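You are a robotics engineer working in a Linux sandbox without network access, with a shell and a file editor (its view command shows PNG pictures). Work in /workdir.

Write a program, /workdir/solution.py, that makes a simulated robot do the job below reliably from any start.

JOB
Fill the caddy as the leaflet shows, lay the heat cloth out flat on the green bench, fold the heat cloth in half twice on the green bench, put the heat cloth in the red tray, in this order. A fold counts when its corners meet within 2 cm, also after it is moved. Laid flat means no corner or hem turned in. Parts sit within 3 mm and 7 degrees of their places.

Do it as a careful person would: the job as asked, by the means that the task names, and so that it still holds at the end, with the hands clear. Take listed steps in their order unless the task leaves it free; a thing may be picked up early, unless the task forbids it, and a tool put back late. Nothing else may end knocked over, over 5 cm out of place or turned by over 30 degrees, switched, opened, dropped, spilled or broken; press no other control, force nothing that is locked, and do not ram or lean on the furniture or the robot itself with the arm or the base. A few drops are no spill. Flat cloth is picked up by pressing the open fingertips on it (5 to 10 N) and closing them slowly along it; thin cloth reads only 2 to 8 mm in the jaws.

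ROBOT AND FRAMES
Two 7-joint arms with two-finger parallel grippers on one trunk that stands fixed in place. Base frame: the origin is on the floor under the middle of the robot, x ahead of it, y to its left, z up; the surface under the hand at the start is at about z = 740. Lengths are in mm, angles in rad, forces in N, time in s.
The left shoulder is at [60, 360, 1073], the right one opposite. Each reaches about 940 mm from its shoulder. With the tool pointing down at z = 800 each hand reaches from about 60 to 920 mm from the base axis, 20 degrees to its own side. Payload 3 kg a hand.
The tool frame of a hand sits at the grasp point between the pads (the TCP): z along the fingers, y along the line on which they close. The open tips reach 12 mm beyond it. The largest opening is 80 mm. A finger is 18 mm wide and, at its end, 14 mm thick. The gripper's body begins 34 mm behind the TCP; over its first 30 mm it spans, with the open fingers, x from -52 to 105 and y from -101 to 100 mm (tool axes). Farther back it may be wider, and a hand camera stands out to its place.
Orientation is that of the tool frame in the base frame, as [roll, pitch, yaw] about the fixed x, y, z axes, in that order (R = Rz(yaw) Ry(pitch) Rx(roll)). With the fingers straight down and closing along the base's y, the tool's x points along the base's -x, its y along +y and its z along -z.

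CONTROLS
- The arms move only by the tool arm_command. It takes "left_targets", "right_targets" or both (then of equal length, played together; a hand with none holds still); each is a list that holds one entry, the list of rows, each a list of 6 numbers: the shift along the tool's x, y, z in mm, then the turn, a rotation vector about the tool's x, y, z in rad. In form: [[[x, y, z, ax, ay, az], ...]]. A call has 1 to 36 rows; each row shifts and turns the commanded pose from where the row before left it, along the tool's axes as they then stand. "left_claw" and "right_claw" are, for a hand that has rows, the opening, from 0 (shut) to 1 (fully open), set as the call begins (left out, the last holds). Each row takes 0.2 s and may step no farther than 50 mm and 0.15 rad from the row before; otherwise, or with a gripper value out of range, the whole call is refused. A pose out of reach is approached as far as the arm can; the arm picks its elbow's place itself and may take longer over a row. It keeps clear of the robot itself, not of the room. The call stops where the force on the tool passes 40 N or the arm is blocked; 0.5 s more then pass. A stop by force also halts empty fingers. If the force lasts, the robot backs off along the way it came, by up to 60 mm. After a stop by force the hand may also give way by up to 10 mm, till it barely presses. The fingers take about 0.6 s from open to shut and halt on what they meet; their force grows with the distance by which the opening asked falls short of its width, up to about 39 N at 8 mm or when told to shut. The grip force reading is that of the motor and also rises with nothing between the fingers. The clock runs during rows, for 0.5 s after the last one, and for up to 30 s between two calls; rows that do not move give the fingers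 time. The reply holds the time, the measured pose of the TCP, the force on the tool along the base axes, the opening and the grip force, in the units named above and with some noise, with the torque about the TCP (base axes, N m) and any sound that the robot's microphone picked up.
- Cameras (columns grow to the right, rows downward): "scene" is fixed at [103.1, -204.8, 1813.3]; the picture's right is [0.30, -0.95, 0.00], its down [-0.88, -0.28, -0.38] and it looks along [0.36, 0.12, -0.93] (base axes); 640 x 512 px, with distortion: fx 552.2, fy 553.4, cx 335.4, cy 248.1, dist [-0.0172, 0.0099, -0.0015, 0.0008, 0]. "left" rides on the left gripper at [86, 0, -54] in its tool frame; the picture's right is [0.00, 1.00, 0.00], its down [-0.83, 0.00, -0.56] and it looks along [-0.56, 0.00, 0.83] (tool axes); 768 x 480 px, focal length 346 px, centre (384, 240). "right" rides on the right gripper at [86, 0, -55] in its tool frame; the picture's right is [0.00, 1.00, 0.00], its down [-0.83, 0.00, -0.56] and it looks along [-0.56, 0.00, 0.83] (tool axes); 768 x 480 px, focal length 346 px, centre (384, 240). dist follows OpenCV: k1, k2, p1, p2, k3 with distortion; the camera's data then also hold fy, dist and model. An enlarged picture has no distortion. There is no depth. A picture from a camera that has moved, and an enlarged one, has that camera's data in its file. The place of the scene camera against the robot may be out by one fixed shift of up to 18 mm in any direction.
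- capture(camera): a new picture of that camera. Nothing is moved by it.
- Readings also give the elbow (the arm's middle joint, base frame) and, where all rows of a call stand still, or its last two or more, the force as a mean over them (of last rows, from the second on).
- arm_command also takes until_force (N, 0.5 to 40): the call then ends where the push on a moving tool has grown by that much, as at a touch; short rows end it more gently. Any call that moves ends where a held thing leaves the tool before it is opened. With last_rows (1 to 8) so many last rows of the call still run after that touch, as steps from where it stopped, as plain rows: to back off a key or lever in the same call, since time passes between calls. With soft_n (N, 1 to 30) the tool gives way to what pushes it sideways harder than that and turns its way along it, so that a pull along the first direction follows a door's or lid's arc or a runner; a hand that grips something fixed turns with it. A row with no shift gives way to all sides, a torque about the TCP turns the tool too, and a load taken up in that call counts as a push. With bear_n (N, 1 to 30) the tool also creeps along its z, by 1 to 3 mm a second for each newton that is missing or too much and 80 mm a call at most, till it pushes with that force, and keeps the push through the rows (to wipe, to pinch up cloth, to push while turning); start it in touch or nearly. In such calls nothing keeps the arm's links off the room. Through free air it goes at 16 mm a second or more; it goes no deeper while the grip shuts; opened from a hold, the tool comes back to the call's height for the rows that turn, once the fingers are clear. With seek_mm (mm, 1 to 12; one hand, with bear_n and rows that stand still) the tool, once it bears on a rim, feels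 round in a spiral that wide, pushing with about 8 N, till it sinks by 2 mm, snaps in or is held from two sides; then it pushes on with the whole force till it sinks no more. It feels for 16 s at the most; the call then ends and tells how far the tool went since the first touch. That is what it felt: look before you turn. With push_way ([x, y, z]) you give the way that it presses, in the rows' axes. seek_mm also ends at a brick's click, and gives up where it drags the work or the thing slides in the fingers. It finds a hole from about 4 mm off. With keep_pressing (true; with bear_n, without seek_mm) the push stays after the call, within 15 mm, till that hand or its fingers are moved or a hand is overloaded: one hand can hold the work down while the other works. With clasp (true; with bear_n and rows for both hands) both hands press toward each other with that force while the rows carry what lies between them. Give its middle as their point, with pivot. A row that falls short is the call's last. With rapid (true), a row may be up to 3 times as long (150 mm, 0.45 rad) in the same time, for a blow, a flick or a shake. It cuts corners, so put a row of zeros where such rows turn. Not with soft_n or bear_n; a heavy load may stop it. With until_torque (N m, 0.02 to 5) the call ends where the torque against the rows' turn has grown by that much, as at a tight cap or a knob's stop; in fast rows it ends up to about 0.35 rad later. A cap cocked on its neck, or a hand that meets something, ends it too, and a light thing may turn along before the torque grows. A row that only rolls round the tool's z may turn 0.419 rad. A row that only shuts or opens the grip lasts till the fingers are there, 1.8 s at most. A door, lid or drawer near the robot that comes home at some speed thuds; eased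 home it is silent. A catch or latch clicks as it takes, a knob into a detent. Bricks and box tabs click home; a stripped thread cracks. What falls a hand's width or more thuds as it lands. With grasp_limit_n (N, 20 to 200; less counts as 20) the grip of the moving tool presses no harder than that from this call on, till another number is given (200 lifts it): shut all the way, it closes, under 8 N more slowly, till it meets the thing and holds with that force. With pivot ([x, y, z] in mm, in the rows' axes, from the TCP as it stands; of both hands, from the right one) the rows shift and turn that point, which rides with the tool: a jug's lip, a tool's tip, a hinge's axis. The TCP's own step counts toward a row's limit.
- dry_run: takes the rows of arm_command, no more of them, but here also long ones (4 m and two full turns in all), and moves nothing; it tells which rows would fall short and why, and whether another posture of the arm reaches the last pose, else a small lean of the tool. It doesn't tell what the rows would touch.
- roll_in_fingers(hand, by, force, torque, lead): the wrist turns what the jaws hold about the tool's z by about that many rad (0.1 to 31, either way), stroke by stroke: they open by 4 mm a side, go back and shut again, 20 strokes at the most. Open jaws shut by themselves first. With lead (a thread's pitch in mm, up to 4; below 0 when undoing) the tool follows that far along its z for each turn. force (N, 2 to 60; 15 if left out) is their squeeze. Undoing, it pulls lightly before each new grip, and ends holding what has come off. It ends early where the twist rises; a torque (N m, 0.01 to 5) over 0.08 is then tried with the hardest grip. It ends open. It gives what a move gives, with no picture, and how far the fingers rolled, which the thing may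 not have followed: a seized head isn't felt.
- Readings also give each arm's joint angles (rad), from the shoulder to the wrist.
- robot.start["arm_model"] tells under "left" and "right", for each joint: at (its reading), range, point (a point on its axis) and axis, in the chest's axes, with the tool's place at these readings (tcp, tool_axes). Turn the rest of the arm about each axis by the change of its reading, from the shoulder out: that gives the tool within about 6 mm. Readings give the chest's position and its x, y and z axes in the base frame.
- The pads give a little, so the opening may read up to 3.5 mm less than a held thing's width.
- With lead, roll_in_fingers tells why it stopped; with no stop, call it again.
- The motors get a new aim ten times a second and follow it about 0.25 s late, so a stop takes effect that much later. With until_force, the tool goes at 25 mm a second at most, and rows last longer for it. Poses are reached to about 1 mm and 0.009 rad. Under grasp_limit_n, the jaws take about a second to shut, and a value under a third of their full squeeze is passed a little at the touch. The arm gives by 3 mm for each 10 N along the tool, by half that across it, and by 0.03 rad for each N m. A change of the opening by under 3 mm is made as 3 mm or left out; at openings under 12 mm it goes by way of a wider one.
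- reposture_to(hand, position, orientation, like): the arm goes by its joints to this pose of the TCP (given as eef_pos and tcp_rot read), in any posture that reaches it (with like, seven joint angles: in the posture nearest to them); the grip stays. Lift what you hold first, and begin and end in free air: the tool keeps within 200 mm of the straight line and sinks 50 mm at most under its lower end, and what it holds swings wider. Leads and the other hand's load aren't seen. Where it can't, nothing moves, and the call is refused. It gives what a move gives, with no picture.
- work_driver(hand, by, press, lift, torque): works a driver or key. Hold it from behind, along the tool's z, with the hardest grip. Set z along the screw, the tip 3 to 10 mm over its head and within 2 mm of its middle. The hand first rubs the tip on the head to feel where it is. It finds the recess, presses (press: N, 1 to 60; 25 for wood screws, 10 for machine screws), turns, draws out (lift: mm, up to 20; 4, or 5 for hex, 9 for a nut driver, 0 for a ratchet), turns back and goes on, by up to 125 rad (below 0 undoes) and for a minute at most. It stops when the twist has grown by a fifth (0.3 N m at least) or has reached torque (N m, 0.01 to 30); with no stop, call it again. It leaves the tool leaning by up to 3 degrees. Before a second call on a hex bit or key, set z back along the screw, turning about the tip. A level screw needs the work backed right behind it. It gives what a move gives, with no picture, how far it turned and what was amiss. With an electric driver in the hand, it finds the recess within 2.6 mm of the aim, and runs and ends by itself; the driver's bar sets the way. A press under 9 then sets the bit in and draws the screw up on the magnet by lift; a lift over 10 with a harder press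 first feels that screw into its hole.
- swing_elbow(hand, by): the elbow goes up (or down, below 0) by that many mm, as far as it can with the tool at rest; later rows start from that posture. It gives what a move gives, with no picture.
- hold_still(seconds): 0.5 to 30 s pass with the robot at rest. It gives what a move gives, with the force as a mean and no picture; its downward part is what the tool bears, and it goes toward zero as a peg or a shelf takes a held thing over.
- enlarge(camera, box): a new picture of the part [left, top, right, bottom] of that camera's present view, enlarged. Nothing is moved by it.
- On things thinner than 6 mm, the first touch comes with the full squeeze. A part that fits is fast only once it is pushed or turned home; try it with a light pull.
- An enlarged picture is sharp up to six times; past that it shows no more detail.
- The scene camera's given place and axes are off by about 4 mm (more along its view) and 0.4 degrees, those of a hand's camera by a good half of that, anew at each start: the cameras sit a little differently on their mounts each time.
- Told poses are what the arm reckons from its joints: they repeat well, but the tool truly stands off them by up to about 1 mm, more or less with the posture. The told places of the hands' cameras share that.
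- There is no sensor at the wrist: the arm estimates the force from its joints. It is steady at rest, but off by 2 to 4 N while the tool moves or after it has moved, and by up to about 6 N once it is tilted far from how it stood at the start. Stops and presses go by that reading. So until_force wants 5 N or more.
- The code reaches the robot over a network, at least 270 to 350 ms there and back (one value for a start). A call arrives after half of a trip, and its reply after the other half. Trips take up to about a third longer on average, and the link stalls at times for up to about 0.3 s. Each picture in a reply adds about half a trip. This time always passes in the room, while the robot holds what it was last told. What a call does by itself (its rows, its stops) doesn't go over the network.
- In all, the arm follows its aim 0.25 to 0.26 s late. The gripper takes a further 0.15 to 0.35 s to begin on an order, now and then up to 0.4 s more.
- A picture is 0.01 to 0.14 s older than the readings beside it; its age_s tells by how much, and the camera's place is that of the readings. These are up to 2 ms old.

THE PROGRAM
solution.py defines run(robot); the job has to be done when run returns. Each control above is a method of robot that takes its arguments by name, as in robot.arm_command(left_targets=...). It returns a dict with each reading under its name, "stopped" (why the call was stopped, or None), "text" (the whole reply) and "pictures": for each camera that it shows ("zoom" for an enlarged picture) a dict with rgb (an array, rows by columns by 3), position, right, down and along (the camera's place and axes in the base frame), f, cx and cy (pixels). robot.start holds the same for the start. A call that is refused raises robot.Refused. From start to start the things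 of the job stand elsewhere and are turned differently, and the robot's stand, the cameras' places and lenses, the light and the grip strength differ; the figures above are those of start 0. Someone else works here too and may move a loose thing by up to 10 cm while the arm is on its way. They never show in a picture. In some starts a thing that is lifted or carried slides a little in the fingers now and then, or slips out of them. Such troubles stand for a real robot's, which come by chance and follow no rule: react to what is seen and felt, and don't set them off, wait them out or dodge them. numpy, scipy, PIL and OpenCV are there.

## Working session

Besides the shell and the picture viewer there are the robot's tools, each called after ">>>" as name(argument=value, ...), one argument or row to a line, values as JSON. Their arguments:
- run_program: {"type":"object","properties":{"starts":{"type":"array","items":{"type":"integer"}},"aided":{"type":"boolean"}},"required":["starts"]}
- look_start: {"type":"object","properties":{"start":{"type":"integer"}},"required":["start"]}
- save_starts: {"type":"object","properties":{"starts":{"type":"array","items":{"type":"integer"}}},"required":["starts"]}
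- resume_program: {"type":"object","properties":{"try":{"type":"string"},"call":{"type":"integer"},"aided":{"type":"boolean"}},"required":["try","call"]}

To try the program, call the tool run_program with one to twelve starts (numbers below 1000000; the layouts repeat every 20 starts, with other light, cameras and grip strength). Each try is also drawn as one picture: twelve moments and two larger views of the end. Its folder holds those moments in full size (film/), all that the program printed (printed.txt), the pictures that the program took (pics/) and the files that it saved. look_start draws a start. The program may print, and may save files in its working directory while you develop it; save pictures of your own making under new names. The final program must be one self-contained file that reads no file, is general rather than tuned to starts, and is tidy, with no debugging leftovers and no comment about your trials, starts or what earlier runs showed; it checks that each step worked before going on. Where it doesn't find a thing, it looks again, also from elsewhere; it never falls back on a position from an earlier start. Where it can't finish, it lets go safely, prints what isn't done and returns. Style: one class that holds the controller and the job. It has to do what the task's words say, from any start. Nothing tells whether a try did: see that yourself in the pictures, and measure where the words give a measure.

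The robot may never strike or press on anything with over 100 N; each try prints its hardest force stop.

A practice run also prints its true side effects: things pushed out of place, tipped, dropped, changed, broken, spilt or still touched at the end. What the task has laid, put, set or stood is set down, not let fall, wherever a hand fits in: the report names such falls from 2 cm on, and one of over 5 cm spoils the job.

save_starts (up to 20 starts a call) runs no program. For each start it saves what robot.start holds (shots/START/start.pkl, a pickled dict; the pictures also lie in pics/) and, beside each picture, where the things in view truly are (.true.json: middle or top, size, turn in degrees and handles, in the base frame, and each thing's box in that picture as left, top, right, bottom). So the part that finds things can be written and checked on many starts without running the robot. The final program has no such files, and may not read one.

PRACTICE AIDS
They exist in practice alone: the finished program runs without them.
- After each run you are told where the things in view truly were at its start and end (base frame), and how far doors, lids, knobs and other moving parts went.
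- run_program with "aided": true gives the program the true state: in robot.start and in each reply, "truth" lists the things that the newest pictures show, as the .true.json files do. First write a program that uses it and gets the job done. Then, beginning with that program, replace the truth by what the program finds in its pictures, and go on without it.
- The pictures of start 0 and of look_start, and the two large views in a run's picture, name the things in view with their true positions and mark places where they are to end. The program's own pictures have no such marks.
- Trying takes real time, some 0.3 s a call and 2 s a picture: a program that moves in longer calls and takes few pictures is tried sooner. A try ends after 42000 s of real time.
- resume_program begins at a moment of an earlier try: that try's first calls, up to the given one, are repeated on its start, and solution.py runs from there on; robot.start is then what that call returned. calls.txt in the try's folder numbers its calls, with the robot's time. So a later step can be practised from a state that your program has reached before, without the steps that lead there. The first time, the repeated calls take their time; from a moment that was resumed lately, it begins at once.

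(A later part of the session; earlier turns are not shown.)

```bash
cd /workdir && cat src/60_cloth.py
```

```text
    # ------------------------------------------------------------ handling the cloth

    def free_room(self, cells):
        """How far places are from the things on the bench and from its edge."""
        return np.minimum(self.room_at(cells), -gap(self.bench, cells))

    def spot_cloth(self):
        """The rough place of the cloth, from wide views."""
        cells = grid((150, -700), (1000, 700), 5)
        views = [self.look_from(place, 1230) for place in ((520, 150), (520, -80))]
        for view, thing in product(views, self.things()):
            hide(view, thing)
        mask = largest(heap(views, cells, self.bench))
        return cells[mask].mean(0) if mask.any() else self.tray[:2]

    def see_tray(self):
        """Measure the tray's place again, with the right camera; at first also that end of the bench."""
        views = [self.look_from(self.tray[:2] + shift, 1230, hand='right') for shift in ((30, 250), (30, 0))]
        if self.tray_home is None:
            self.cameras['right'].cast = views[0].cast = views[1].cast = colour_cast(views)
            self.bench = box((0, 0, 0), (self.bench[:, 0].min(), find_bench(views)[:, 1].min()), self.bench.max(0))
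        self.tray = find_tray(views, self.bench)

    def align_camera(self, hand):
        """Correct the place of a hand's camera, by looking down at the bench both ways round."""
        place = (SHOULDERS[hand][:2] + (420, 0)) * (1, 0.45)
        yaw = bearing(place - SHOULDERS[hand][:2])
        views = [self.look_from(place, 1230, 34, yaw + turn, hand=hand) for turn in (90, -90)]
        shift = mounting_shift(views, grid(place - 300, place + 300, 1.5))
        self.note('aligned', hand, shift)
        self.cameras[hand].error[:2] += shift

    def viewer(self, place):
        """The hand whose camera looks best at a place."""
        return 'left' if norm(place - self.tray[:2]) > 170 else 'right'

    def see_cloth(self, place):
        """The cloth from three places above it. Follows it if it is not where it was expected."""
        for _ in range(4):
            hand = self.viewer(place)
            yaw = LOOKING[hand]
            views = [self.look_from(place + turned(offset, yaw), 1230, pitch, yaw, at(place, BENCH), 255, hand)
                     for *offset, pitch in ((150, -115, 46), (150, 115, 46), (20, 0, 34))]
            for view, thing in product(views, self.things()):
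                hide(view, thing)
            cells = grid(place - 260, place + 260, 1.25)
            cloth = find_cloth(views, cells, gap(self.bench, cells) < -3)
            self.note('cloth', cloth and (cloth.centre, cloth.share))
            if cloth is None:
                place = self.spot_cloth()
                continue
            cloth.views = views
            middle = (cloth.outline.min(0) + cloth.outline.max(0)) / 2
            if norm(middle - place) < 20 or norm(cloth.outline - place).max() < 250:
                break
            place = middle
        if cloth is None:
            raise Unfinished('the cloth was not found')
        return cloth

    def has_cloth(self, hand):
        return 0.9 < self.width(hand) < 13

    def approach(self, plans):
        """Bring the open hands over the pinches of the first plan that the arms can follow.

        Gives that plan, with the hands' way back.
        """
        for hand in SHOULDERS:
            self.park(hand)
        for plan in plans:
            paths = {hand: self.way(hand, self.pose(hand), raised(pose, 880), 960) for hand, pose in plan.poses.items()}
            rows, onward = self.steps(paths, 40), getattr(plan, 'paths', plan.poses)
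            if hands_apart(rows) and self.can_follow(
                    {hand: np.vstack([paths[hand], pose, onward[hand]]) for hand, pose in plan.poses.items()}):
                plan.back = dict(zip(paths, self.steps(paths, 48)[::-1].swapaxes(0, 1)))
                if self.move(paths, opening={hand: pinch.opening for hand, pinch in plan.pinches.items()}, rest=1):
                    return plan
                for hand in SHOULDERS:
                    self.park(hand)
        return None

    def touch(self, poses, heights):
        """Lower hands over the cloth's heights to their poses on the bench, the last bit slowly."""
        def above(rises):
            return {hand: [pose + (0, 0, rise, 0, 0, 0) for rise in rises(hand)] for hand, pose in poses.items()}

        if not self.move(above(lambda hand: [8 + heights[hand]]), step=15):
            return False
        self.move(above(lambda hand: [4, 2.8, 1.8, 0.8, 0, -0.6, -1.2]), step=4, until_force=25)
        return True

    def pinch(self, poses, heights, force=7):
        """Raise a ridge of cloth between the pressed fingertips, ease off and shut them on it.

        Gives the hands that then hold it.
        """
        if not self.touch(poses, heights):
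            return []
        self.grip(poses, None, rows=3, bear_n=force)
        pressed = {hand: self.pose(hand) for hand in poses}
        self.grip(poses, np.clip(0.42 * min(map(self.width, poses)), 14, 20), rows=2, bear_n=force)
        rise = 2.0 if self.readings['stopped'] else 2 + 0.3 * force  # a stop takes the give out of the arms
        self.move({hand: pose + (0, 0, rise, 0, 0, 0) for hand, pose in pressed.items()}, step=4, rest=2)
        self.shut(poses)
        return [hand for hand in poses if self.has_cloth(hand)]

    def shut(self, hands):
        """Shut the fingers. Those that halt with little force get a new start."""
        for last in (False, False, True):
            self.grip(hands, 0, rows=2)
            self.note('pinch', [(h, self.pose(h)[2].round(1), self.width(h), self.readings[h + '_finger_force']) for h in hands])
            hands = [hand for hand in hands if self.readings[hand + '_finger_force'] < 9]
            if last or not hands:
                break
            self.grip(hands, 13, rows=2)

    def undo_pinch(self, poses, opening):
        """Open the fingers and lift them a little. A ridge that they held is drawn flat again."""
        holding = {hand: pose for hand, pose in poses.items() if self.has_cloth(hand)}
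        if holding:
            self.grip(holding, 14, rows=2)
            self.touch(holding, dict.fromkeys(holding, 0))
            self.grip(holding, None, rows=3, bear_n=7)
            self.grip(holding, opening, rows=2, bear_n=7)
        self.move({hand: self.pose(hand) + (0, 0, 20, 0, 0, 0) for hand in poses}, step=6)
        self.grip(poses, opening, rows=3)

    def release(self, hands, opening=36):
        """Let go of the cloth and rise from it slowly."""
        self.grip(hands, opening, rows=2)
        self.rise(hands)

    def rise(self, hands):
        self.move({hand: [self.pose(hand) + (0, 0, 15, 0, 0, 0)] for hand in hands}, step=5)
        self.move({hand: [raised(self.pose(hand), 900)] for hand in hands}, step=22)

    def lift_cloth(self, paths):
        """Lift the cloth along the paths, slowly at first. False if it was lost or the way was barred."""
        return (self.move({hand: path[0] for hand, path in paths.items()}, step=22)
                and self.move({hand: path[1:] for hand, path in paths.items()}, rest=1)
                and all(map(self.has_cloth, paths)))

    def lay_with_both(self, way, flip):
        """Stretch the cloth that hangs from both hands, and lay it on the work square along a way (1 or -1)."""
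        def swing(place, height, span):
            return swinging_paths(self.poses(), [(*place, height, turn, span)])

        middle, turn = self.square[:2], self.square[2]
        loose = self.move(swing(middle, HANG, CLOTH - 2 * INSET + 8), step=2.5, until_force=6)
        span = station_of(self.poses())[4] - (0 if loose else 12)
        self.note('taut', span, [(self.width(h), self.force(h)) for h in SHOULDERS])
        if not all(map(self.has_cloth, SHOULDERS)):
            return
        hem = across(heading(turn)) * np.linspace(-CLOTH / 2, CLOTH / 2, 11)[:, None]
        for side, reach, aside in product((way, -way), range(125 if flip else 147, 0, -12), (0, -20)):
            ahead = heading(turn) * side
            end = placed((reach * side, aside), self.square)
            run = next((run for run in range(380, 330, -10) if self.room_at(end - ahead * run + hem).min() > 5), 330)
            start = swing(end - ahead * run, HANG - 15, span)
            paths = {hand: laying_path(hand, pose[:2], pose[3], -ahead * run, 1075, self.obstacles(), pose[4] * (span < 260))
                     for hand, pose in facing((*end, 900, turn, span)).items()}
            if all(path is not None for path in paths.values()) and self.can_follow(
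                    {hand: np.vstack([start[hand], path]) for hand, path in paths.items()}):
                self.note('lay', side, reach, run, aside)
                if self.move(start, step=30):
                    self.lay(paths)
                return

    def lay(self, paths):
        """Let the hanging cloth come to rest at the start of the paths, lay it down along them, and let go."""
        if (self.move({hand: path[0] for hand, path in paths.items()}, step=30, rest=3)
                and self.move({hand: path[1:-1] for hand, path in paths.items()})):
            self.move({hand: path[-1] for hand, path in paths.items()}, step=10)
            self.note('laid', [self.width(h) for h in paths])
            self.release(list(paths))

    def lay_with_one(self, hand):
        """Lift the cloth by one point and lay it across the work square. If that fails, let it sink there."""
        self.park(OTHER[hand])
        self.lift_cloth(lifting_paths({hand: self.pose(hand)}, self.square))
        middle, angles = self.square[:2], self.square[2] + np.array([45, -45, 20, -20, 0]) * (1 if hand == 'left' else -1)
        paths = (laying_path(hand, middle + heading(angle) * reach, angle, -400 * heading(angle), 1200, self.obstacles())
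                 for reach in range(190, 0, -30) for angle in angles)
        for path in islice((path for path in paths if path is not None and self.can_follow({hand: path})), 1):
            self.lay({hand: path})
        if self.has_cloth(hand):
            self.note('SINK')
            self.travel(hand, air_pose(hand, middle, BENCH + 50, self.pose(hand)[3]), 1000)
            self.release([hand])

    def put_cloth_down(self):
        """If the cloth is still held, lay it out with one hand."""
        holding = list(filter(self.has_cloth, SHOULDERS))
        if holding:
            self.grip(holding, 0, rows=2)
            self.grip([OTHER[holding[-1]]], 50, rows=2)
            self.lay_with_one(holding[-1])

    def rub(self, cloth, spots, way):
        """Lead shut fingertips along a track over the cloth."""
        plan = self.approach(rubbing_plans(cloth, spots, way, self.obstacles()))
        if plan is None:
            return
        self.show(cloth, plan, 'rub')
        if self.touch(plan.poses, dict.fromkeys(plan.poses, 4)):
            self.move({plan.hand: plan.track}, step=4, until_force=25)
            self.note('rubstop', self.readings['stopped'])
        self.rise(plan.poses)
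        self.move(plan.back)
        self.note('rubbed', self.truth())

    def relay(self, cloth, holds, flip=False):
        """Take the cloth by one or two of its holds and lay it out, turned over if asked.

        Gives the pinches by which it was held, or None if it was left as it lay, since one missed.
        """
        for hold in holds:
            hold.worth *= 0.6 ** sum(norm(hold.place - spot) < 45 for spot in self.avoided)
            hold.vain = cloth.share < 0.7 and any(norm(hold.place - spot) < 55 for spot in self.released)
        plan = self.approach(spreading_plans(cloth, holds, self.square, self.obstacles()))
        if plan is None:
            raise Unfinished('the cloth is out of reach')
        self.show(cloth, plan, ('FLIP ' if flip else '') + ' '.join(f'{p.kind[:2]}{p.worth:.1f}' for h, p in sorted(plan.pinches.items())))
        self.note('kinds', {hand: pinch.kind for hand, pinch in plan.pinches.items()})
        hands = self.pinch(plan.poses, {hand: 0.6 * height_near(cloth, pose[:2], 25) for hand, pose in plan.poses.items()})
        if len(hands) < len(plan.poses) and not (hands and len(self.avoided) > 3):
            self.avoided += [pinch.place for hand, pinch in plan.pinches.items() if hand not in hands]
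            self.undo_pinch(plan.poses, 36)
            self.rise(plan.poses)
            self.move(plan.back)
            return None
        if len(hands) == 2 and self.lift_cloth(plan.paths):
            *middle, _, angle, _ = station_of(plan.poses)
            self.lay_with_both(1 if ((middle - cloth.centre) @ heading(angle) > 0) != flip else -1, flip)
        self.put_cloth_down()
        self.released = [self.pose(hand)[:2] for hand in hands]
        self.avoided = [self.pose(hand)[:2] for hand in hands if plan.pinches[hand].kind == 'hem']
        return plan.pinches

    def unfold(self, place, spread):
        """Open a fold that went wrong and lies at a pose, by the top layer.

        It is taken farthest from the crease, or at most a spread nearer.
        """
        self.make_room()
        cloth = self.see_cloth(place[:2])
        holds = find_holds(cloth, deep=True)
        depths = [hold.place @ heading(place[2]) + 15 * (hold.angle > 125) for hold in holds]
        with suppress(Unfinished):
            self.relay(cloth, [hold for hold, depth in zip(holds, depths) if depth < min(depths) + spread])

    def spread_cloth(self):
        """Lay the cloth out and rub it smooth till it lies flat.

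        It is held by ever better holds, and at last by two corners. Where that opens nothing, two layers may
        have been held, and the next holds are deep. A flaw is pressed and stroked in turn. What stays after that
        is turned in underneath; for that the cloth is laid the other side up.
        """
        def tries(flaw):
            return [old for old in rubbed if norm(flaw.place - old.place) < 30 and flaw.way @ old.way > 0.3
                    and max(flaw.lack, flaw.height) > 0.7 * max(old.lack, old.height)]

        place, rubbed, hung, share, flip = self.spot_cloth(), [], 0, 0, False
        for _ in range(80):
            cloth = self.see_cloth(place)
            place, flaws = cloth.centre, find_flaws(cloth)
            self.note('flaws', is_flat(cloth), [(f.place.round(), round(f.lack), round(f.height), round(f.thickness), 'T' * bool(f.tent), len(tries(f))) for f in flaws])
            lack = max((flaw.lack for flaw in flaws), default=0)
            nearly = cloth.share > 0.8 and lack < 75
            flat = is_flat(cloth) and lack < 13 and all(flaw.height < 25 for flaw in flaws)
            due = [flaw for flaw in flaws if len(tries(flaw)) < (1 if flat or flaw.lack < 5 else 3 if flaw.height > 11 else 2)]
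            if nearly and due and len(rubbed) < 12 and (hung or lack < 20):
                flaw = min(due, key=lambda flaw: len(tries(flaw)))
                flaw.stroked = not tries(flaw)[-1].stroked if tries(flaw) else flip or not flaw.tent
                self.rub(cloth, stroking(flaw) if flaw.stroked else pressing(flaw), flaw.way)
                rubbed.append(flaw)
            elif flat:
                self.show(cloth, None, 'FLAT')
                return cloth
            else:
                flip = nearly and hung > 0 and (hung > 1 or lack < 30 or max(flaws, key=lambda flaw: flaw.lack).height < 12)
                deep = abs(cloth.share - share) < 0.04 and share < 0.7
                pinches = self.relay(cloth, find_holds(cloth, deep), flip)
                if pinches:
                    wide = len(pinches) == 2 and norm(pinches['left'].place - pinches['right'].place) > 265
                    place, rubbed, hung = self.square[:2], [], 1 if flip else hung + (wide and not deep or nearly)
                    share = 0 if deep else cloth.share
        raise Unfinished('the cloth could not be laid flat')
```

```bash
cd /workdir && cat src/70_fold.py src/final/run.py
```

```text
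    # ------------------------------------------------------------ folding the cloth

    def lead(self, paths, step, rest):
        """Lead the held cloth along paths. False if it was lost or the way was barred.

        A light grip may be reported as lost while the cloth is still between the fingers; then the move goes on.
        """
        for _ in range(20):
            rows = self.steps(paths, step)
            if not all(map(self.has_cloth, paths)):
                break
            if self.move(paths, step=step, rest=rest):
                return True
            stop = re.search(r'row (\d+).*left the tool', self.readings['stopped'] or '')
            if not stop:
                break
            paths = dict(zip(paths, rows[min(int(stop[1]), len(rows) - 1):].swapaxes(0, 1)))
        return False

    def lay_folded(self, paths, legs):
        """Lead the held cloth along paths, in legs of (poses, step, rest). False if it was lost or the way was barred."""
        first = 0
        for count, step, rest in legs:
            if not self.lead({hand: path[first:first + count] for hand, path in paths.items()}, step, rest):
                self.put_cloth_down()
                return False
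            first += count
        return True

    def halve(self, cloth):
        """Make the first fold: lift the cloth by its middle line and lay the hanging halves down together.

        Gives the pose at which it was laid, which points at the crease. None if it failed.
        """
        hands = list(SHOULDERS)
        plan = self.approach(halving_plans(find_middles(cloth)[0], self.free_room, self.obstacles()))
        self.show(cloth, plan, 'HALVE')
        if plan is None:
            self.relay(cloth, find_holds(cloth))
            return None
        self.note('halve to', plan.place, self.mark('inner', plan.below))
        if len(self.pinch(plan.poses, dict.fromkeys(hands, 4))) < 2:
            self.undo_pinch(plan.poses, 45)
            self.rise(hands)
            self.move(plan.back)
            return None
        if not self.lay_folded(plan.paths, ((1, 15, 0), (2, 25, 4), (2, 35, 0), (2, 18, 0))):
            return None
        self.grip(hands, 30, rows=2)
        self.move({hand: path[7] for hand, path in plan.paths.items()}, step=5)
        self.grip(hands, 0, rows=2)
        self.move({hand: path[8:] for hand, path in plan.paths.items()}, step=3)
        self.note('ironed', self.truth(), [self.width(h) for h in hands])
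        self.release(hands, 14)
        return plan.place

    def loosen(self, hand):
        """Ease the grip on a ridge of cloth till it is light."""
        for light in (4.4, 5.0, 5.6):
            for opening, rows in ((12, 2), (None, 4), (light, 4), (None, 5)):
                self.grip([hand], opening, rows=rows)
            self.note('soft', self.width(hand), self.readings[hand + '_finger_force'])
            if self.readings[hand + '_finger_force'] < 10:
                break

    def quarter(self, cloth, crease):
        """Make the second fold, with one hand at the first crease, where a pinch takes both layers.

        The grip is light, so that the layers can settle on each other.
        It ends beside the tray's own place and points at it. Gives the plan, or None if it failed.
        """
        hands, (middle, inward) = ['right'], side_toward(cloth, crease)
        tracks = drawing_tracks(self.bench, self.tray_home, self.room_at)
        plan = self.approach(islice(quartering_plans(middle, inward, tracks, self.obstacles()), 60))
        self.show(cloth, plan, 'QUARTER')
        if plan is None:
            return None
        self.note('quarter to', plan.place, plan.poses['right'], plan.lay[0], self.mark('lower', plan.poses['right'][3] - plan.lay[-1][3] + plan.place[2], plan))
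        for nearer, force in ((0, 7), (4, 9), (7, 7)):
            poses = {'right': plan.poses['right'] - np.r_[inward * nearer, 0, 0, 0, 0]}
            if self.pinch(poses, {'right': 10}, force) and 2.8 < self.width('right') < 6.5:
                break
            self.undo_pinch(poses, 42)
        else:
            self.rise(hands)
            return None
        self.loosen('right')
        if not self.lay_folded(plan.paths, ((2, 16, 0), (1, 25, 6), (len(plan.lay) - 13, 12, 2), (12, 15, 0), (5, 4, 3))):
            return None
        self.stack(0)
        self.release(hands, 18)
        self.note('quartered', self.truth())
        return plan

    def see_corner(self, place, way, hand):
        """How ragged a loose corner of the folded cloth is, from straight above."""
        view = self.look_from(place, 1230, 34, LOOKING[hand], at(place, BENCH), 105, hand)
        for thing in self.things():
            hide(view, thing)
        self.note('ragged', self.nv, place.round(), round(bearing(way)), raggedness(view, place, way))
        return raggedness(view, place, way)

    def see_folded(self, place, layers, most, stroke=True):
        """The cloth that lies at a pose in so many layers, or None if a loose corner is more ragged than the most.

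        Loose corners that stand up are first stroked down.
        """
        cloth = self.see_cloth(place[:2])
        self.report(cloth, 2 * CLOTH / layers, place[2])
        if not is_oblong(cloth, 2 * CLOTH / layers):
            return None
        corners = loose_corners(cloth, place[2])
        curls = [(tip, way) for tip, way in corners if stroke and height_near(cloth, tip - way * 14, 14, 85) > 9]
        for tip, way in curls:
            self.rub(cloth, stroking(Record(place=tip - way * 8, way=way, lack=12)) + (0, 0, layers - 1), way)
        if curls:
            return self.see_folded(place, layers, most, False)
        return cloth if all(self.see_corner(tip, way, self.viewer(place[:2])) < most for tip, way in corners) else None

    def stow(self, cloth, angle, twist):
        """Take the folded cloth by the fin at its closed corner, and draw it over the rim into the tray.

        First the tray is brought back, as far as it leaves room for the fingers.
        Gives the pose at which the cloth should then lie, which points at the closed corner.
        """
        corners = fit_quadrangle(cloth.outline)
        corner, outward = corners[(corners @ heading(angle)).argmax()], -side_toward(cloth, angle + twist)[1]
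        angle = bearing(outward) - twist
        foot = corner - heading(angle - twist) * 19 - outward * 14
        self.note('fin', foot, 'corner', corner, 'angle', angle)
        self.slide_tray(np.clip(self.tray_home[1] + 128 - min(corner[1], foot[1] + 46 * outward[1]), 0, 52))
        plan = self.approach(stowing_plans(foot, outward, angle, self.tray))
        self.show(cloth, plan, 'STOW')
        if plan is None:
            return np.append(cloth.centre, angle)
        pose, path = plan.poses['right'], plan.paths['right']
        if self.move({'right': pose + (0, 0, 25, 0, 0, 0)}, step=20) and self.move({'right': pose}, step=5, rest=2):
            for opening, back in ((24, 5), (13, 10)):
                self.move({'right': pose - np.r_[outward * back, 0, 0, 0, 0]}, step=3, opening=opening, rest=1)
            self.move({'right': plan.grip}, step=3, rest=1)
            self.shut(['right'])
            self.note('fin held', self.width('right'), self.truth())
        if self.has_cloth('right') and self.width('right') > 2.8:
            if self.move({'right': path[:-1]}, step=16) and self.has_cloth('right'):
                self.move({'right': path[-1]}, step=6, rest=1)
        self.note('drawn', self.width('right'), self.truth(), path[-1])
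        end = self.pose('right')
        angle += end[3] - plan.grip[3]
        self.release(['right'], 18)
        return np.append(end[:2] - heading(angle) * 95, angle)

    def slide_tray(self, aside):
        """Push the tray with the open fingers, till it stands so far to the right of its own place.

        They push its left wall, or, for a short way back, its right one from outside.
        """
        for _ in range(3):
            shift = turned(self.tray_home[:2] - (0, aside) - self.tray[:2], -self.tray[2])[1]
            if abs(shift) < 9:
                return
            way, wall = np.sign(shift), -113 if shift > 0 and self.tray[1] > self.tray_home[1] - 65 else 113
            start, end, clear = (tool_pose(placed((0, wall - 11 * way + y), self.tray), BENCH + 26, self.tray[2] + 90)
                                 for y in (-14 * way, shift, shift - 8 * way))
            self.park('left')
            self.reach('right', raised(start, 830), 950, 70)
            if self.move({'right': start}, step=5, until_force=10):
                self.move({'right': [end, clear]}, step=8)
            self.rise(['right'])
            self.see_tray()
            self.note('tray', self.tray, self.tray_home, aside)

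    def make_room(self):
        """Slide the tray aside for a while, and choose where to spread the cloth."""
        self.slide_tray(90)
        self.square = work_square(self.free_room, self.obstacles())
        self.note('square', self.square, self.tray)

    def fold_and_stow(self, cloth):
        """Fold the flat cloth twice and put it in the tray. False as soon as a step has gone wrong."""
        place = self.halve(cloth)
        if place is None:
            return False
        cloth = self.see_folded(place, 2, 26, stroke=False)
        plan = cloth and self.quarter(cloth, place[2])
        if plan:
            place = plan.place
            for moves in range(3):
                cloth = self.see_folded(place, 4, 20 if moves else 18, stroke=not moves)
                if cloth is None:
                    break
                if np.abs(turned(cloth.outline - self.tray[:2], -self.tray[2])).max() < 118:
                    return True
                if moves < 2:
                    place = self.stow(cloth, place[2], plan.twist)
        self.unfold(place, 20 if plan else 50)
        return False

    def tidy_cloth(self):
        """Spread the cloth, fold it twice and put it in the tray. After a mishap, spread it anew."""
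        self.see_tray()
        for hand in SHOULDERS:
            self.align_camera(hand)
        self.see_tray()
        self.tray_home = self.tray
        self.make_room()
        for attempt in range(8):
            self.note('ATTEMPT', attempt)
            cloth = self.spread_cloth()
            save_state(self)
            if self.fold_and_stow(cloth):
                return
        raise Unfinished('the cloth is not folded and in the tray')

    def clear_hands(self):
        """Set down whatever is still held, bring the tray back to its place, and take the hands away."""
        if self.square is not None:
            self.put_cloth_down()
            self.slide_tray(0)
        elif self.held and self.holds(self.held):
            self.set_down(self.held, self.pose('left')[4])
        for hand in SHOULDERS:
            self.park(hand)

    def work(self):
        """Do the steps of the job in their order. If one fails, say what is left undone."""
        steps = {'fill the caddy': self.fill_caddy, 'lay out, fold and put away the cloth': self.tidy_cloth}
        try:
            for name, step in list(steps.items()):
                step()
                del steps[name]
        except (Unfinished, self.robot.Refused) as trouble:
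            print(f'Not done: {"; ".join(steps)} ({trouble}).')
        finally:
            try:
                self.clear_hands()
            except (Unfinished, self.robot.Refused) as trouble:
                print(f'Not done: clear the hands ({trouble}).')


def run(robot):
    Job(robot).work()
```

```bash
cd /workdir && cat src/30_cloth_vision.py
```

```text
# ---------------------------------------------------------------- seeing the cloth

CLOTH = 330.0
CLOTH_TOP = BENCH + 1.5


def height_map(views, cells):
    """The height of the surface over each cell, from where the grain of the views agrees best.

    Where glare leaves no grain, it is taken to be low.
    """
    def smooth(image, width):
        return cv2.GaussianBlur(image, (0, 0), width)

    grains = []
    for view in views:
        grey = np.log(view.rgb.mean(-1) + 10)
        grain = smooth(grey, 0.8) - smooth(grey, 3.0)
        grains.append(np.dstack([grain / np.sqrt(smooth(grain ** 2, 3.0) + 1e-5), view.free]))
    levels = np.r_[np.arange(-3, 15, 1.0), np.arange(15, 70, 2.0)]
    agreement = []
    for level in levels:
        seen = [sample(view, grain, at(cells, BENCH + level)) for view, grain in zip(views, grains)]
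        pairs = [(one[..., 1] * other[..., 1], one[..., 0] * other[..., 0]) for one, other in combinations(seen, 2)]
        agreement.append(smooth(sum(free * match for free, match in pairs), 3.0)
                         / np.maximum(smooth(sum(free for free, _ in pairs), 3.0), 0.5))
    glare = np.max([sample(view, view.rgb[..., 1], at(cells, CLOTH_TOP)) for view in views], 0) > 245
    return np.float32(np.where(glare & (np.max(agreement, 0) < 0.35), 3, levels[np.argmax(agreement, 0)]))


def mounting_shift(views, cells):
    """How far a camera is out sideways, from two views that it took at one place, half a turn apart."""
    points, step = at(cells, CLOTH_TOP), cells[1, 0, 0] - cells[0, 0, 0]
    first, second = (cv2.GaussianBlur(blend([view], 'bench', points)[0], (0, 0), 2) for view in views)
    free = grown(blend(views, 'bench', points)[1] > 1.99, -12)
    with suppress(cv2.error):
        warp = cv2.findTransformECC(first, second, np.eye(2, 3, dtype=np.float32), cv2.MOTION_TRANSLATION,
                                    (3, 50, 1e-5), np.uint8(free), 5)[1]
        return np.clip(warp[::-1, 2] * step @ views[0].axes[:2, :2] / 2, -9, 9)
    return np.zeros(2)


def outline_of(mask, cells, spacing=2.0):
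    """The border of a mask as evenly spaced points, counterclockwise."""
    border = max(cv2.findContours(np.uint8(mask), cv2.RETR_EXTERNAL, cv2.CHAIN_APPROX_NONE)[0], key=len)[:, 0]
    points = cells[border[:, 1], border[:, 0]]
    points = sum(np.roll(points, shift, 0) * weight for shift, weight in ((-1, 0.25), (0, 0.5), (1, 0.25)))
    if cv2.contourArea(np.float32(points), oriented=True) < 0:
        points = points[::-1]
    lengths = np.r_[0, np.cumsum(norm(np.diff(points, axis=0)))]
    return np.column_stack([np.interp(np.arange(0, lengths[-1], spacing), lengths, axis) for axis in points.T])


def find_cloth(views, cells, allowed):
    """The cloth as the views show it: its mask, heights, outline and share of its full area. Or None."""
    step = cells[1, 0, 0] - cells[0, 0, 0]
    colour, _ = blend(views, 'cloth', at(cells, CLOTH_TOP))
    mask = largest(opened(binary_fill_holes((colour > 0.6) & allowed), 2 / step))
    if mask.sum() * step ** 2 < 0.05 * CLOTH ** 2:
        return None
    heights = cv2.medianBlur(height_map(views, cells), 5)
    return Record(cells=cells, mask=mask, heights=heights, outline=outline_of(mask, cells),
                  centre=cells[mask].mean(0), share=mask.sum() * step ** 2 / CLOTH ** 2)


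def value_at(cloth, values, points):
    """The values of a map of the cloth's cells at points."""
    indices = (points - cloth.cells[0, 0]) / (cloth.cells[1, 0, 0] - cloth.cells[0, 0, 0])
    return map_coordinates(np.float32(values), np.moveaxis(indices, -1, 0), order=1)


def height_near(cloth, place, radius, percentile=70):
    near = cloth.mask & (norm(cloth.cells - place) < radius)
    return float(np.percentile(cloth.heights[near], percentile)) if near.any() else 0.0


def meeting(first, second):
    """Where two lines meet, each given by a point and a direction."""
    normal = across(second[1])
    slope = first[1] @ normal
    return first[0] + first[1] * ((second[0] - first[0]) @ normal) / (slope if abs(slope) > 1e-6 else 1e-6)


def find_holds(cloth, deep=False):
    """The places of the outline at which the cloth may be taken: its tips, and where it runs straight.

    Each has the directions of its hems, ahead and back, and a worth that is highest for a true corner.
    A deep hold has both fingers on the cloth, and so takes only the top layer.
    """
    outline = cloth.outline
    back, ahead = (np.roll(outline, shift, 0) - outline for shift in (11, -11))
    angles = (bearing(back.T) - bearing(ahead.T)) % 360
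    tips = (angles == minimum_filter1d(angles, 21, mode='wrap')) & (angles < 125)
    straight = (np.abs(angles - 180) < 25) & (np.arange(len(outline)) % 7 == 0)
    holds = []
    for index in np.flatnonzero(tips | straight):
        place = outline[index]
        if tips[index]:
            arms = [outline[(index + way * np.arange(4, 17)) % len(outline)] for way in (1, -1)]
            lines = [(arm.mean(0), unit(arm[-5:].mean(0) - arm[:5].mean(0))) for arm in arms]
            hems, blunt = [way for _, way in lines], norm(meeting(*lines) - place)
            bend = max(np.ptp((arm - point) @ across(way)) for arm, (point, way) in zip(arms, lines))
            worth = (np.interp(angles[index], (45, 75, 103, 125), (0.4, 1, 1, 0.4))
                     * np.interp(bend, (2, 8), (1, 0.6)) * np.interp(blunt, (3, 9), (1, 0.6)))
            place = meeting(*lines) if blunt < 4 else place
        else:
            hems = unit(ahead[index] - back[index]) * [[1], [-1]]
            worth = np.interp(abs(angles[index] - 180), (8, 25), (0.6, 0.45))
        holds.append(Record(place=place, hems=hems, worth=worth, angle=angles[index], along=2.0 * index, deep=deep))
    return holds


def fit_quadrangle(outline):
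    """The corners, counterclockwise, of the four-sided shape that an outline follows."""
    corners = cv2.boxPoints(cv2.minAreaRect(np.float32(outline))).astype(float)
    if cv2.contourArea(np.float32(corners), oriented=True) < 0:
        corners = corners[::-1]
    for reach in (25, 8, 4):
        lines = []
        for start, end in zip(corners, np.roll(corners, -1, 0)):
            way, length = unit(end - start), norm(end - start)
            along, inside = (outline - start) @ way, (outline - start) @ across(way)
            near = (along > 20) & (along < length - 20) & (np.abs(inside) < reach)
            slope, offset = np.polyfit(along[near], inside[near], 1) if near.sum() > 20 else (0, 0)
            lines.append((start + across(way) * offset, unit(way + across(way) * slope)))
        corners = np.array([meeting(lines[index - 1], lines[index]) for index in range(4)])
    return corners


def find_corners(cloth):
    """The corners of a cloth that lies four-sided: where each should be, its true tip, and the way out."""
    corners = fit_quadrangle(cloth.outline)
    sides = unit(np.roll(corners, -1, 0) - corners)
    ways = unit(np.roll(sides, 1, 0) - sides)
    return corners, cloth.outline[(cloth.outline @ ways.T).argmax(0)], ways


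def find_middles(cloth):
    """The middle of each side of a cloth that lies four-sided, halfway between its tips, and the ways in."""
    tips = find_corners(cloth)[1]
    ways = unit(np.roll(tips, -1, 0) - tips)
    middles = (np.roll(tips, -1, 0) + tips) / 2
    for middle, way in zip(middles, ways):
        along, inside = (cloth.outline - middle) @ way, (cloth.outline - middle) @ across(way)
        middle += across(way) * np.median(inside[np.argsort(np.abs(along) + np.abs(inside) / 4)[:9]])
    return middles, across(ways)


def side_toward(cloth, direction):
    """The middle of the side of the cloth that faces a direction, and the way in from there."""
    middles, ways = find_middles(cloth)
    index = (ways @ heading(direction)).argmin()
    return middles[index], ways[index]


def flaw_at(cloth, place, way, lack):
    """What is amiss at a place on the outline: how much cloth is lacking there, and how far it stands up.

    It is a tent if it also stands up well inside the hem's proper line, and a curl otherwise.
    """
    edge, behind = (height_near(cloth, place - way * depth, 6, 50) for depth in (6, max(25 - lack, 10)))
    thickness = height_near(cloth, place - way * 8, 20)
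    height, tent = min(max(edge, behind), 2 * thickness + 3), behind > 8 and thickness > 6.5
    high = cloth.mask & (norm(cloth.cells - place) < 36) & (cloth.heights > 0.75 * height)
    if tent and high.any():
        place = place + across(way) * ((cloth.cells[high].mean(0) - place) @ across(way))
    return Record(place=place, way=way, lack=lack, height=height, tent=tent, thickness=thickness)


def find_flaws(cloth):
    """Where the cloth falls short of a full square or stands up, worst first.

    Of two opposite hems that may be the cause of a lack, the one that is turned in is the thicker.
    """
    tree, (corners, tips, ways) = KDTree(cloth.outline), find_corners(cloth)
    ends = np.where(norm(tips - corners)[:, None] > 9, corners, tips)
    sides = np.roll(ends, -1, 0) - ends
    lacks = np.maximum(CLOTH - 2 - norm(sides), 0)
    shares = np.linspace(0.1, 0.9, 17)[:, None]
    flaws = []
    for index, (corner, end, side) in enumerate(zip(corners, ends, sides)):
        outward = -across(unit(side))
        hem = end + side * shares + outward * np.interp(shares, (0, 1), lacks[[index - 1, index - 3]])
        for points, way, (most, highest) in ((corner[None], ways[index], (9, 8.5)), (hem, outward, (10, 14))):
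            depths, nearest = tree.query(points)
            depths *= value_at(cloth, cloth.mask, points) < 0.5
            found = [flaw_at(cloth, place, unit(point - place + 10 * way) if depth else way, depth)
                     for point, place, depth in zip(points, cloth.outline[nearest], depths)]
            sizes = np.array([max(flaw.lack / most, flaw.height / highest) for flaw in found])
            weights = np.cumsum(sizes ** 3 * (sizes > 1))
            if weights[-1]:
                flaws.append(found[np.searchsorted(weights, weights[-1] / 2)])
    flaws = [flaw for flaw in flaws if flaw.thickness > 4.5 or not any(
        flaw.way @ other.way < -0.95 and other.thickness >= flaw.thickness + 2 for other in flaws)]
    return sorted(flaws, key=lambda flaw: -max(flaw.lack, flaw.height) * min(flaw.thickness + 1, 8))


def side_lengths(corners):
    return norm(np.roll(corners, -1, 0) - corners)


def is_flat(cloth):
    """Whether the cloth is a full square, with straight hems and sharp corners."""
    corners, tips, _ = find_corners(cloth)
    hems = np.linspace(corners, np.roll(corners, -1, 0), 40)
    lacks = KDTree(cloth.outline).query(hems)[0] * (value_at(cloth, cloth.mask, hems) < 0.5)
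    return side_lengths(corners).min() > CLOTH - 9 and side_lengths(tips).min() > CLOTH - 13 and lacks.max() < 8


def is_oblong(cloth, length):
    """Whether the cloth is a rectangle of half its width and a length."""
    corners, tips, _ = find_corners(cloth)
    excess = np.sort(side_lengths(corners)) - np.repeat((CLOTH / 2, length), 2)
    return -8 < excess.min() and excess.max() < 16 and norm(tips - corners).max() < 40


def loose_corners(cloth, crease):
    """The tip and the way out of each corner of a folded cloth that lies opposite the direction of the crease."""
    return [(tip, way) for _, tip, way in zip(*find_corners(cloth)) if way @ heading(crease) < -0.4]


def raggedness(view, place, way):
    """How blunt and how notched a loose corner is, which lies near a place and points along a way.

    It is about as much as the layers are shifted on each other.
    """
    cells = grid(place - 100, place + 100, 0.5)
    mask = largest(opened(blend([view], 'cloth', at(cells, BENCH + 4))[0] > 0.5, 2))
    if mask.mean() < 0.02:
        return np.inf
    outline = outline_of(mask, cells, 1.0)
    outline = outline - outline[(outline @ way).argmax()]
    near = np.float32(outline[norm(outline) < 55])
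    notch = -gap(cv2.convexHull(near)[:, 0], near).min()
    frames = (turned(near, turn - bearing(way)) for turn in range(20, 71))
    return min(points.max(0).sum() - points.sum(1).max() for points in frames) + 2 * notch
```

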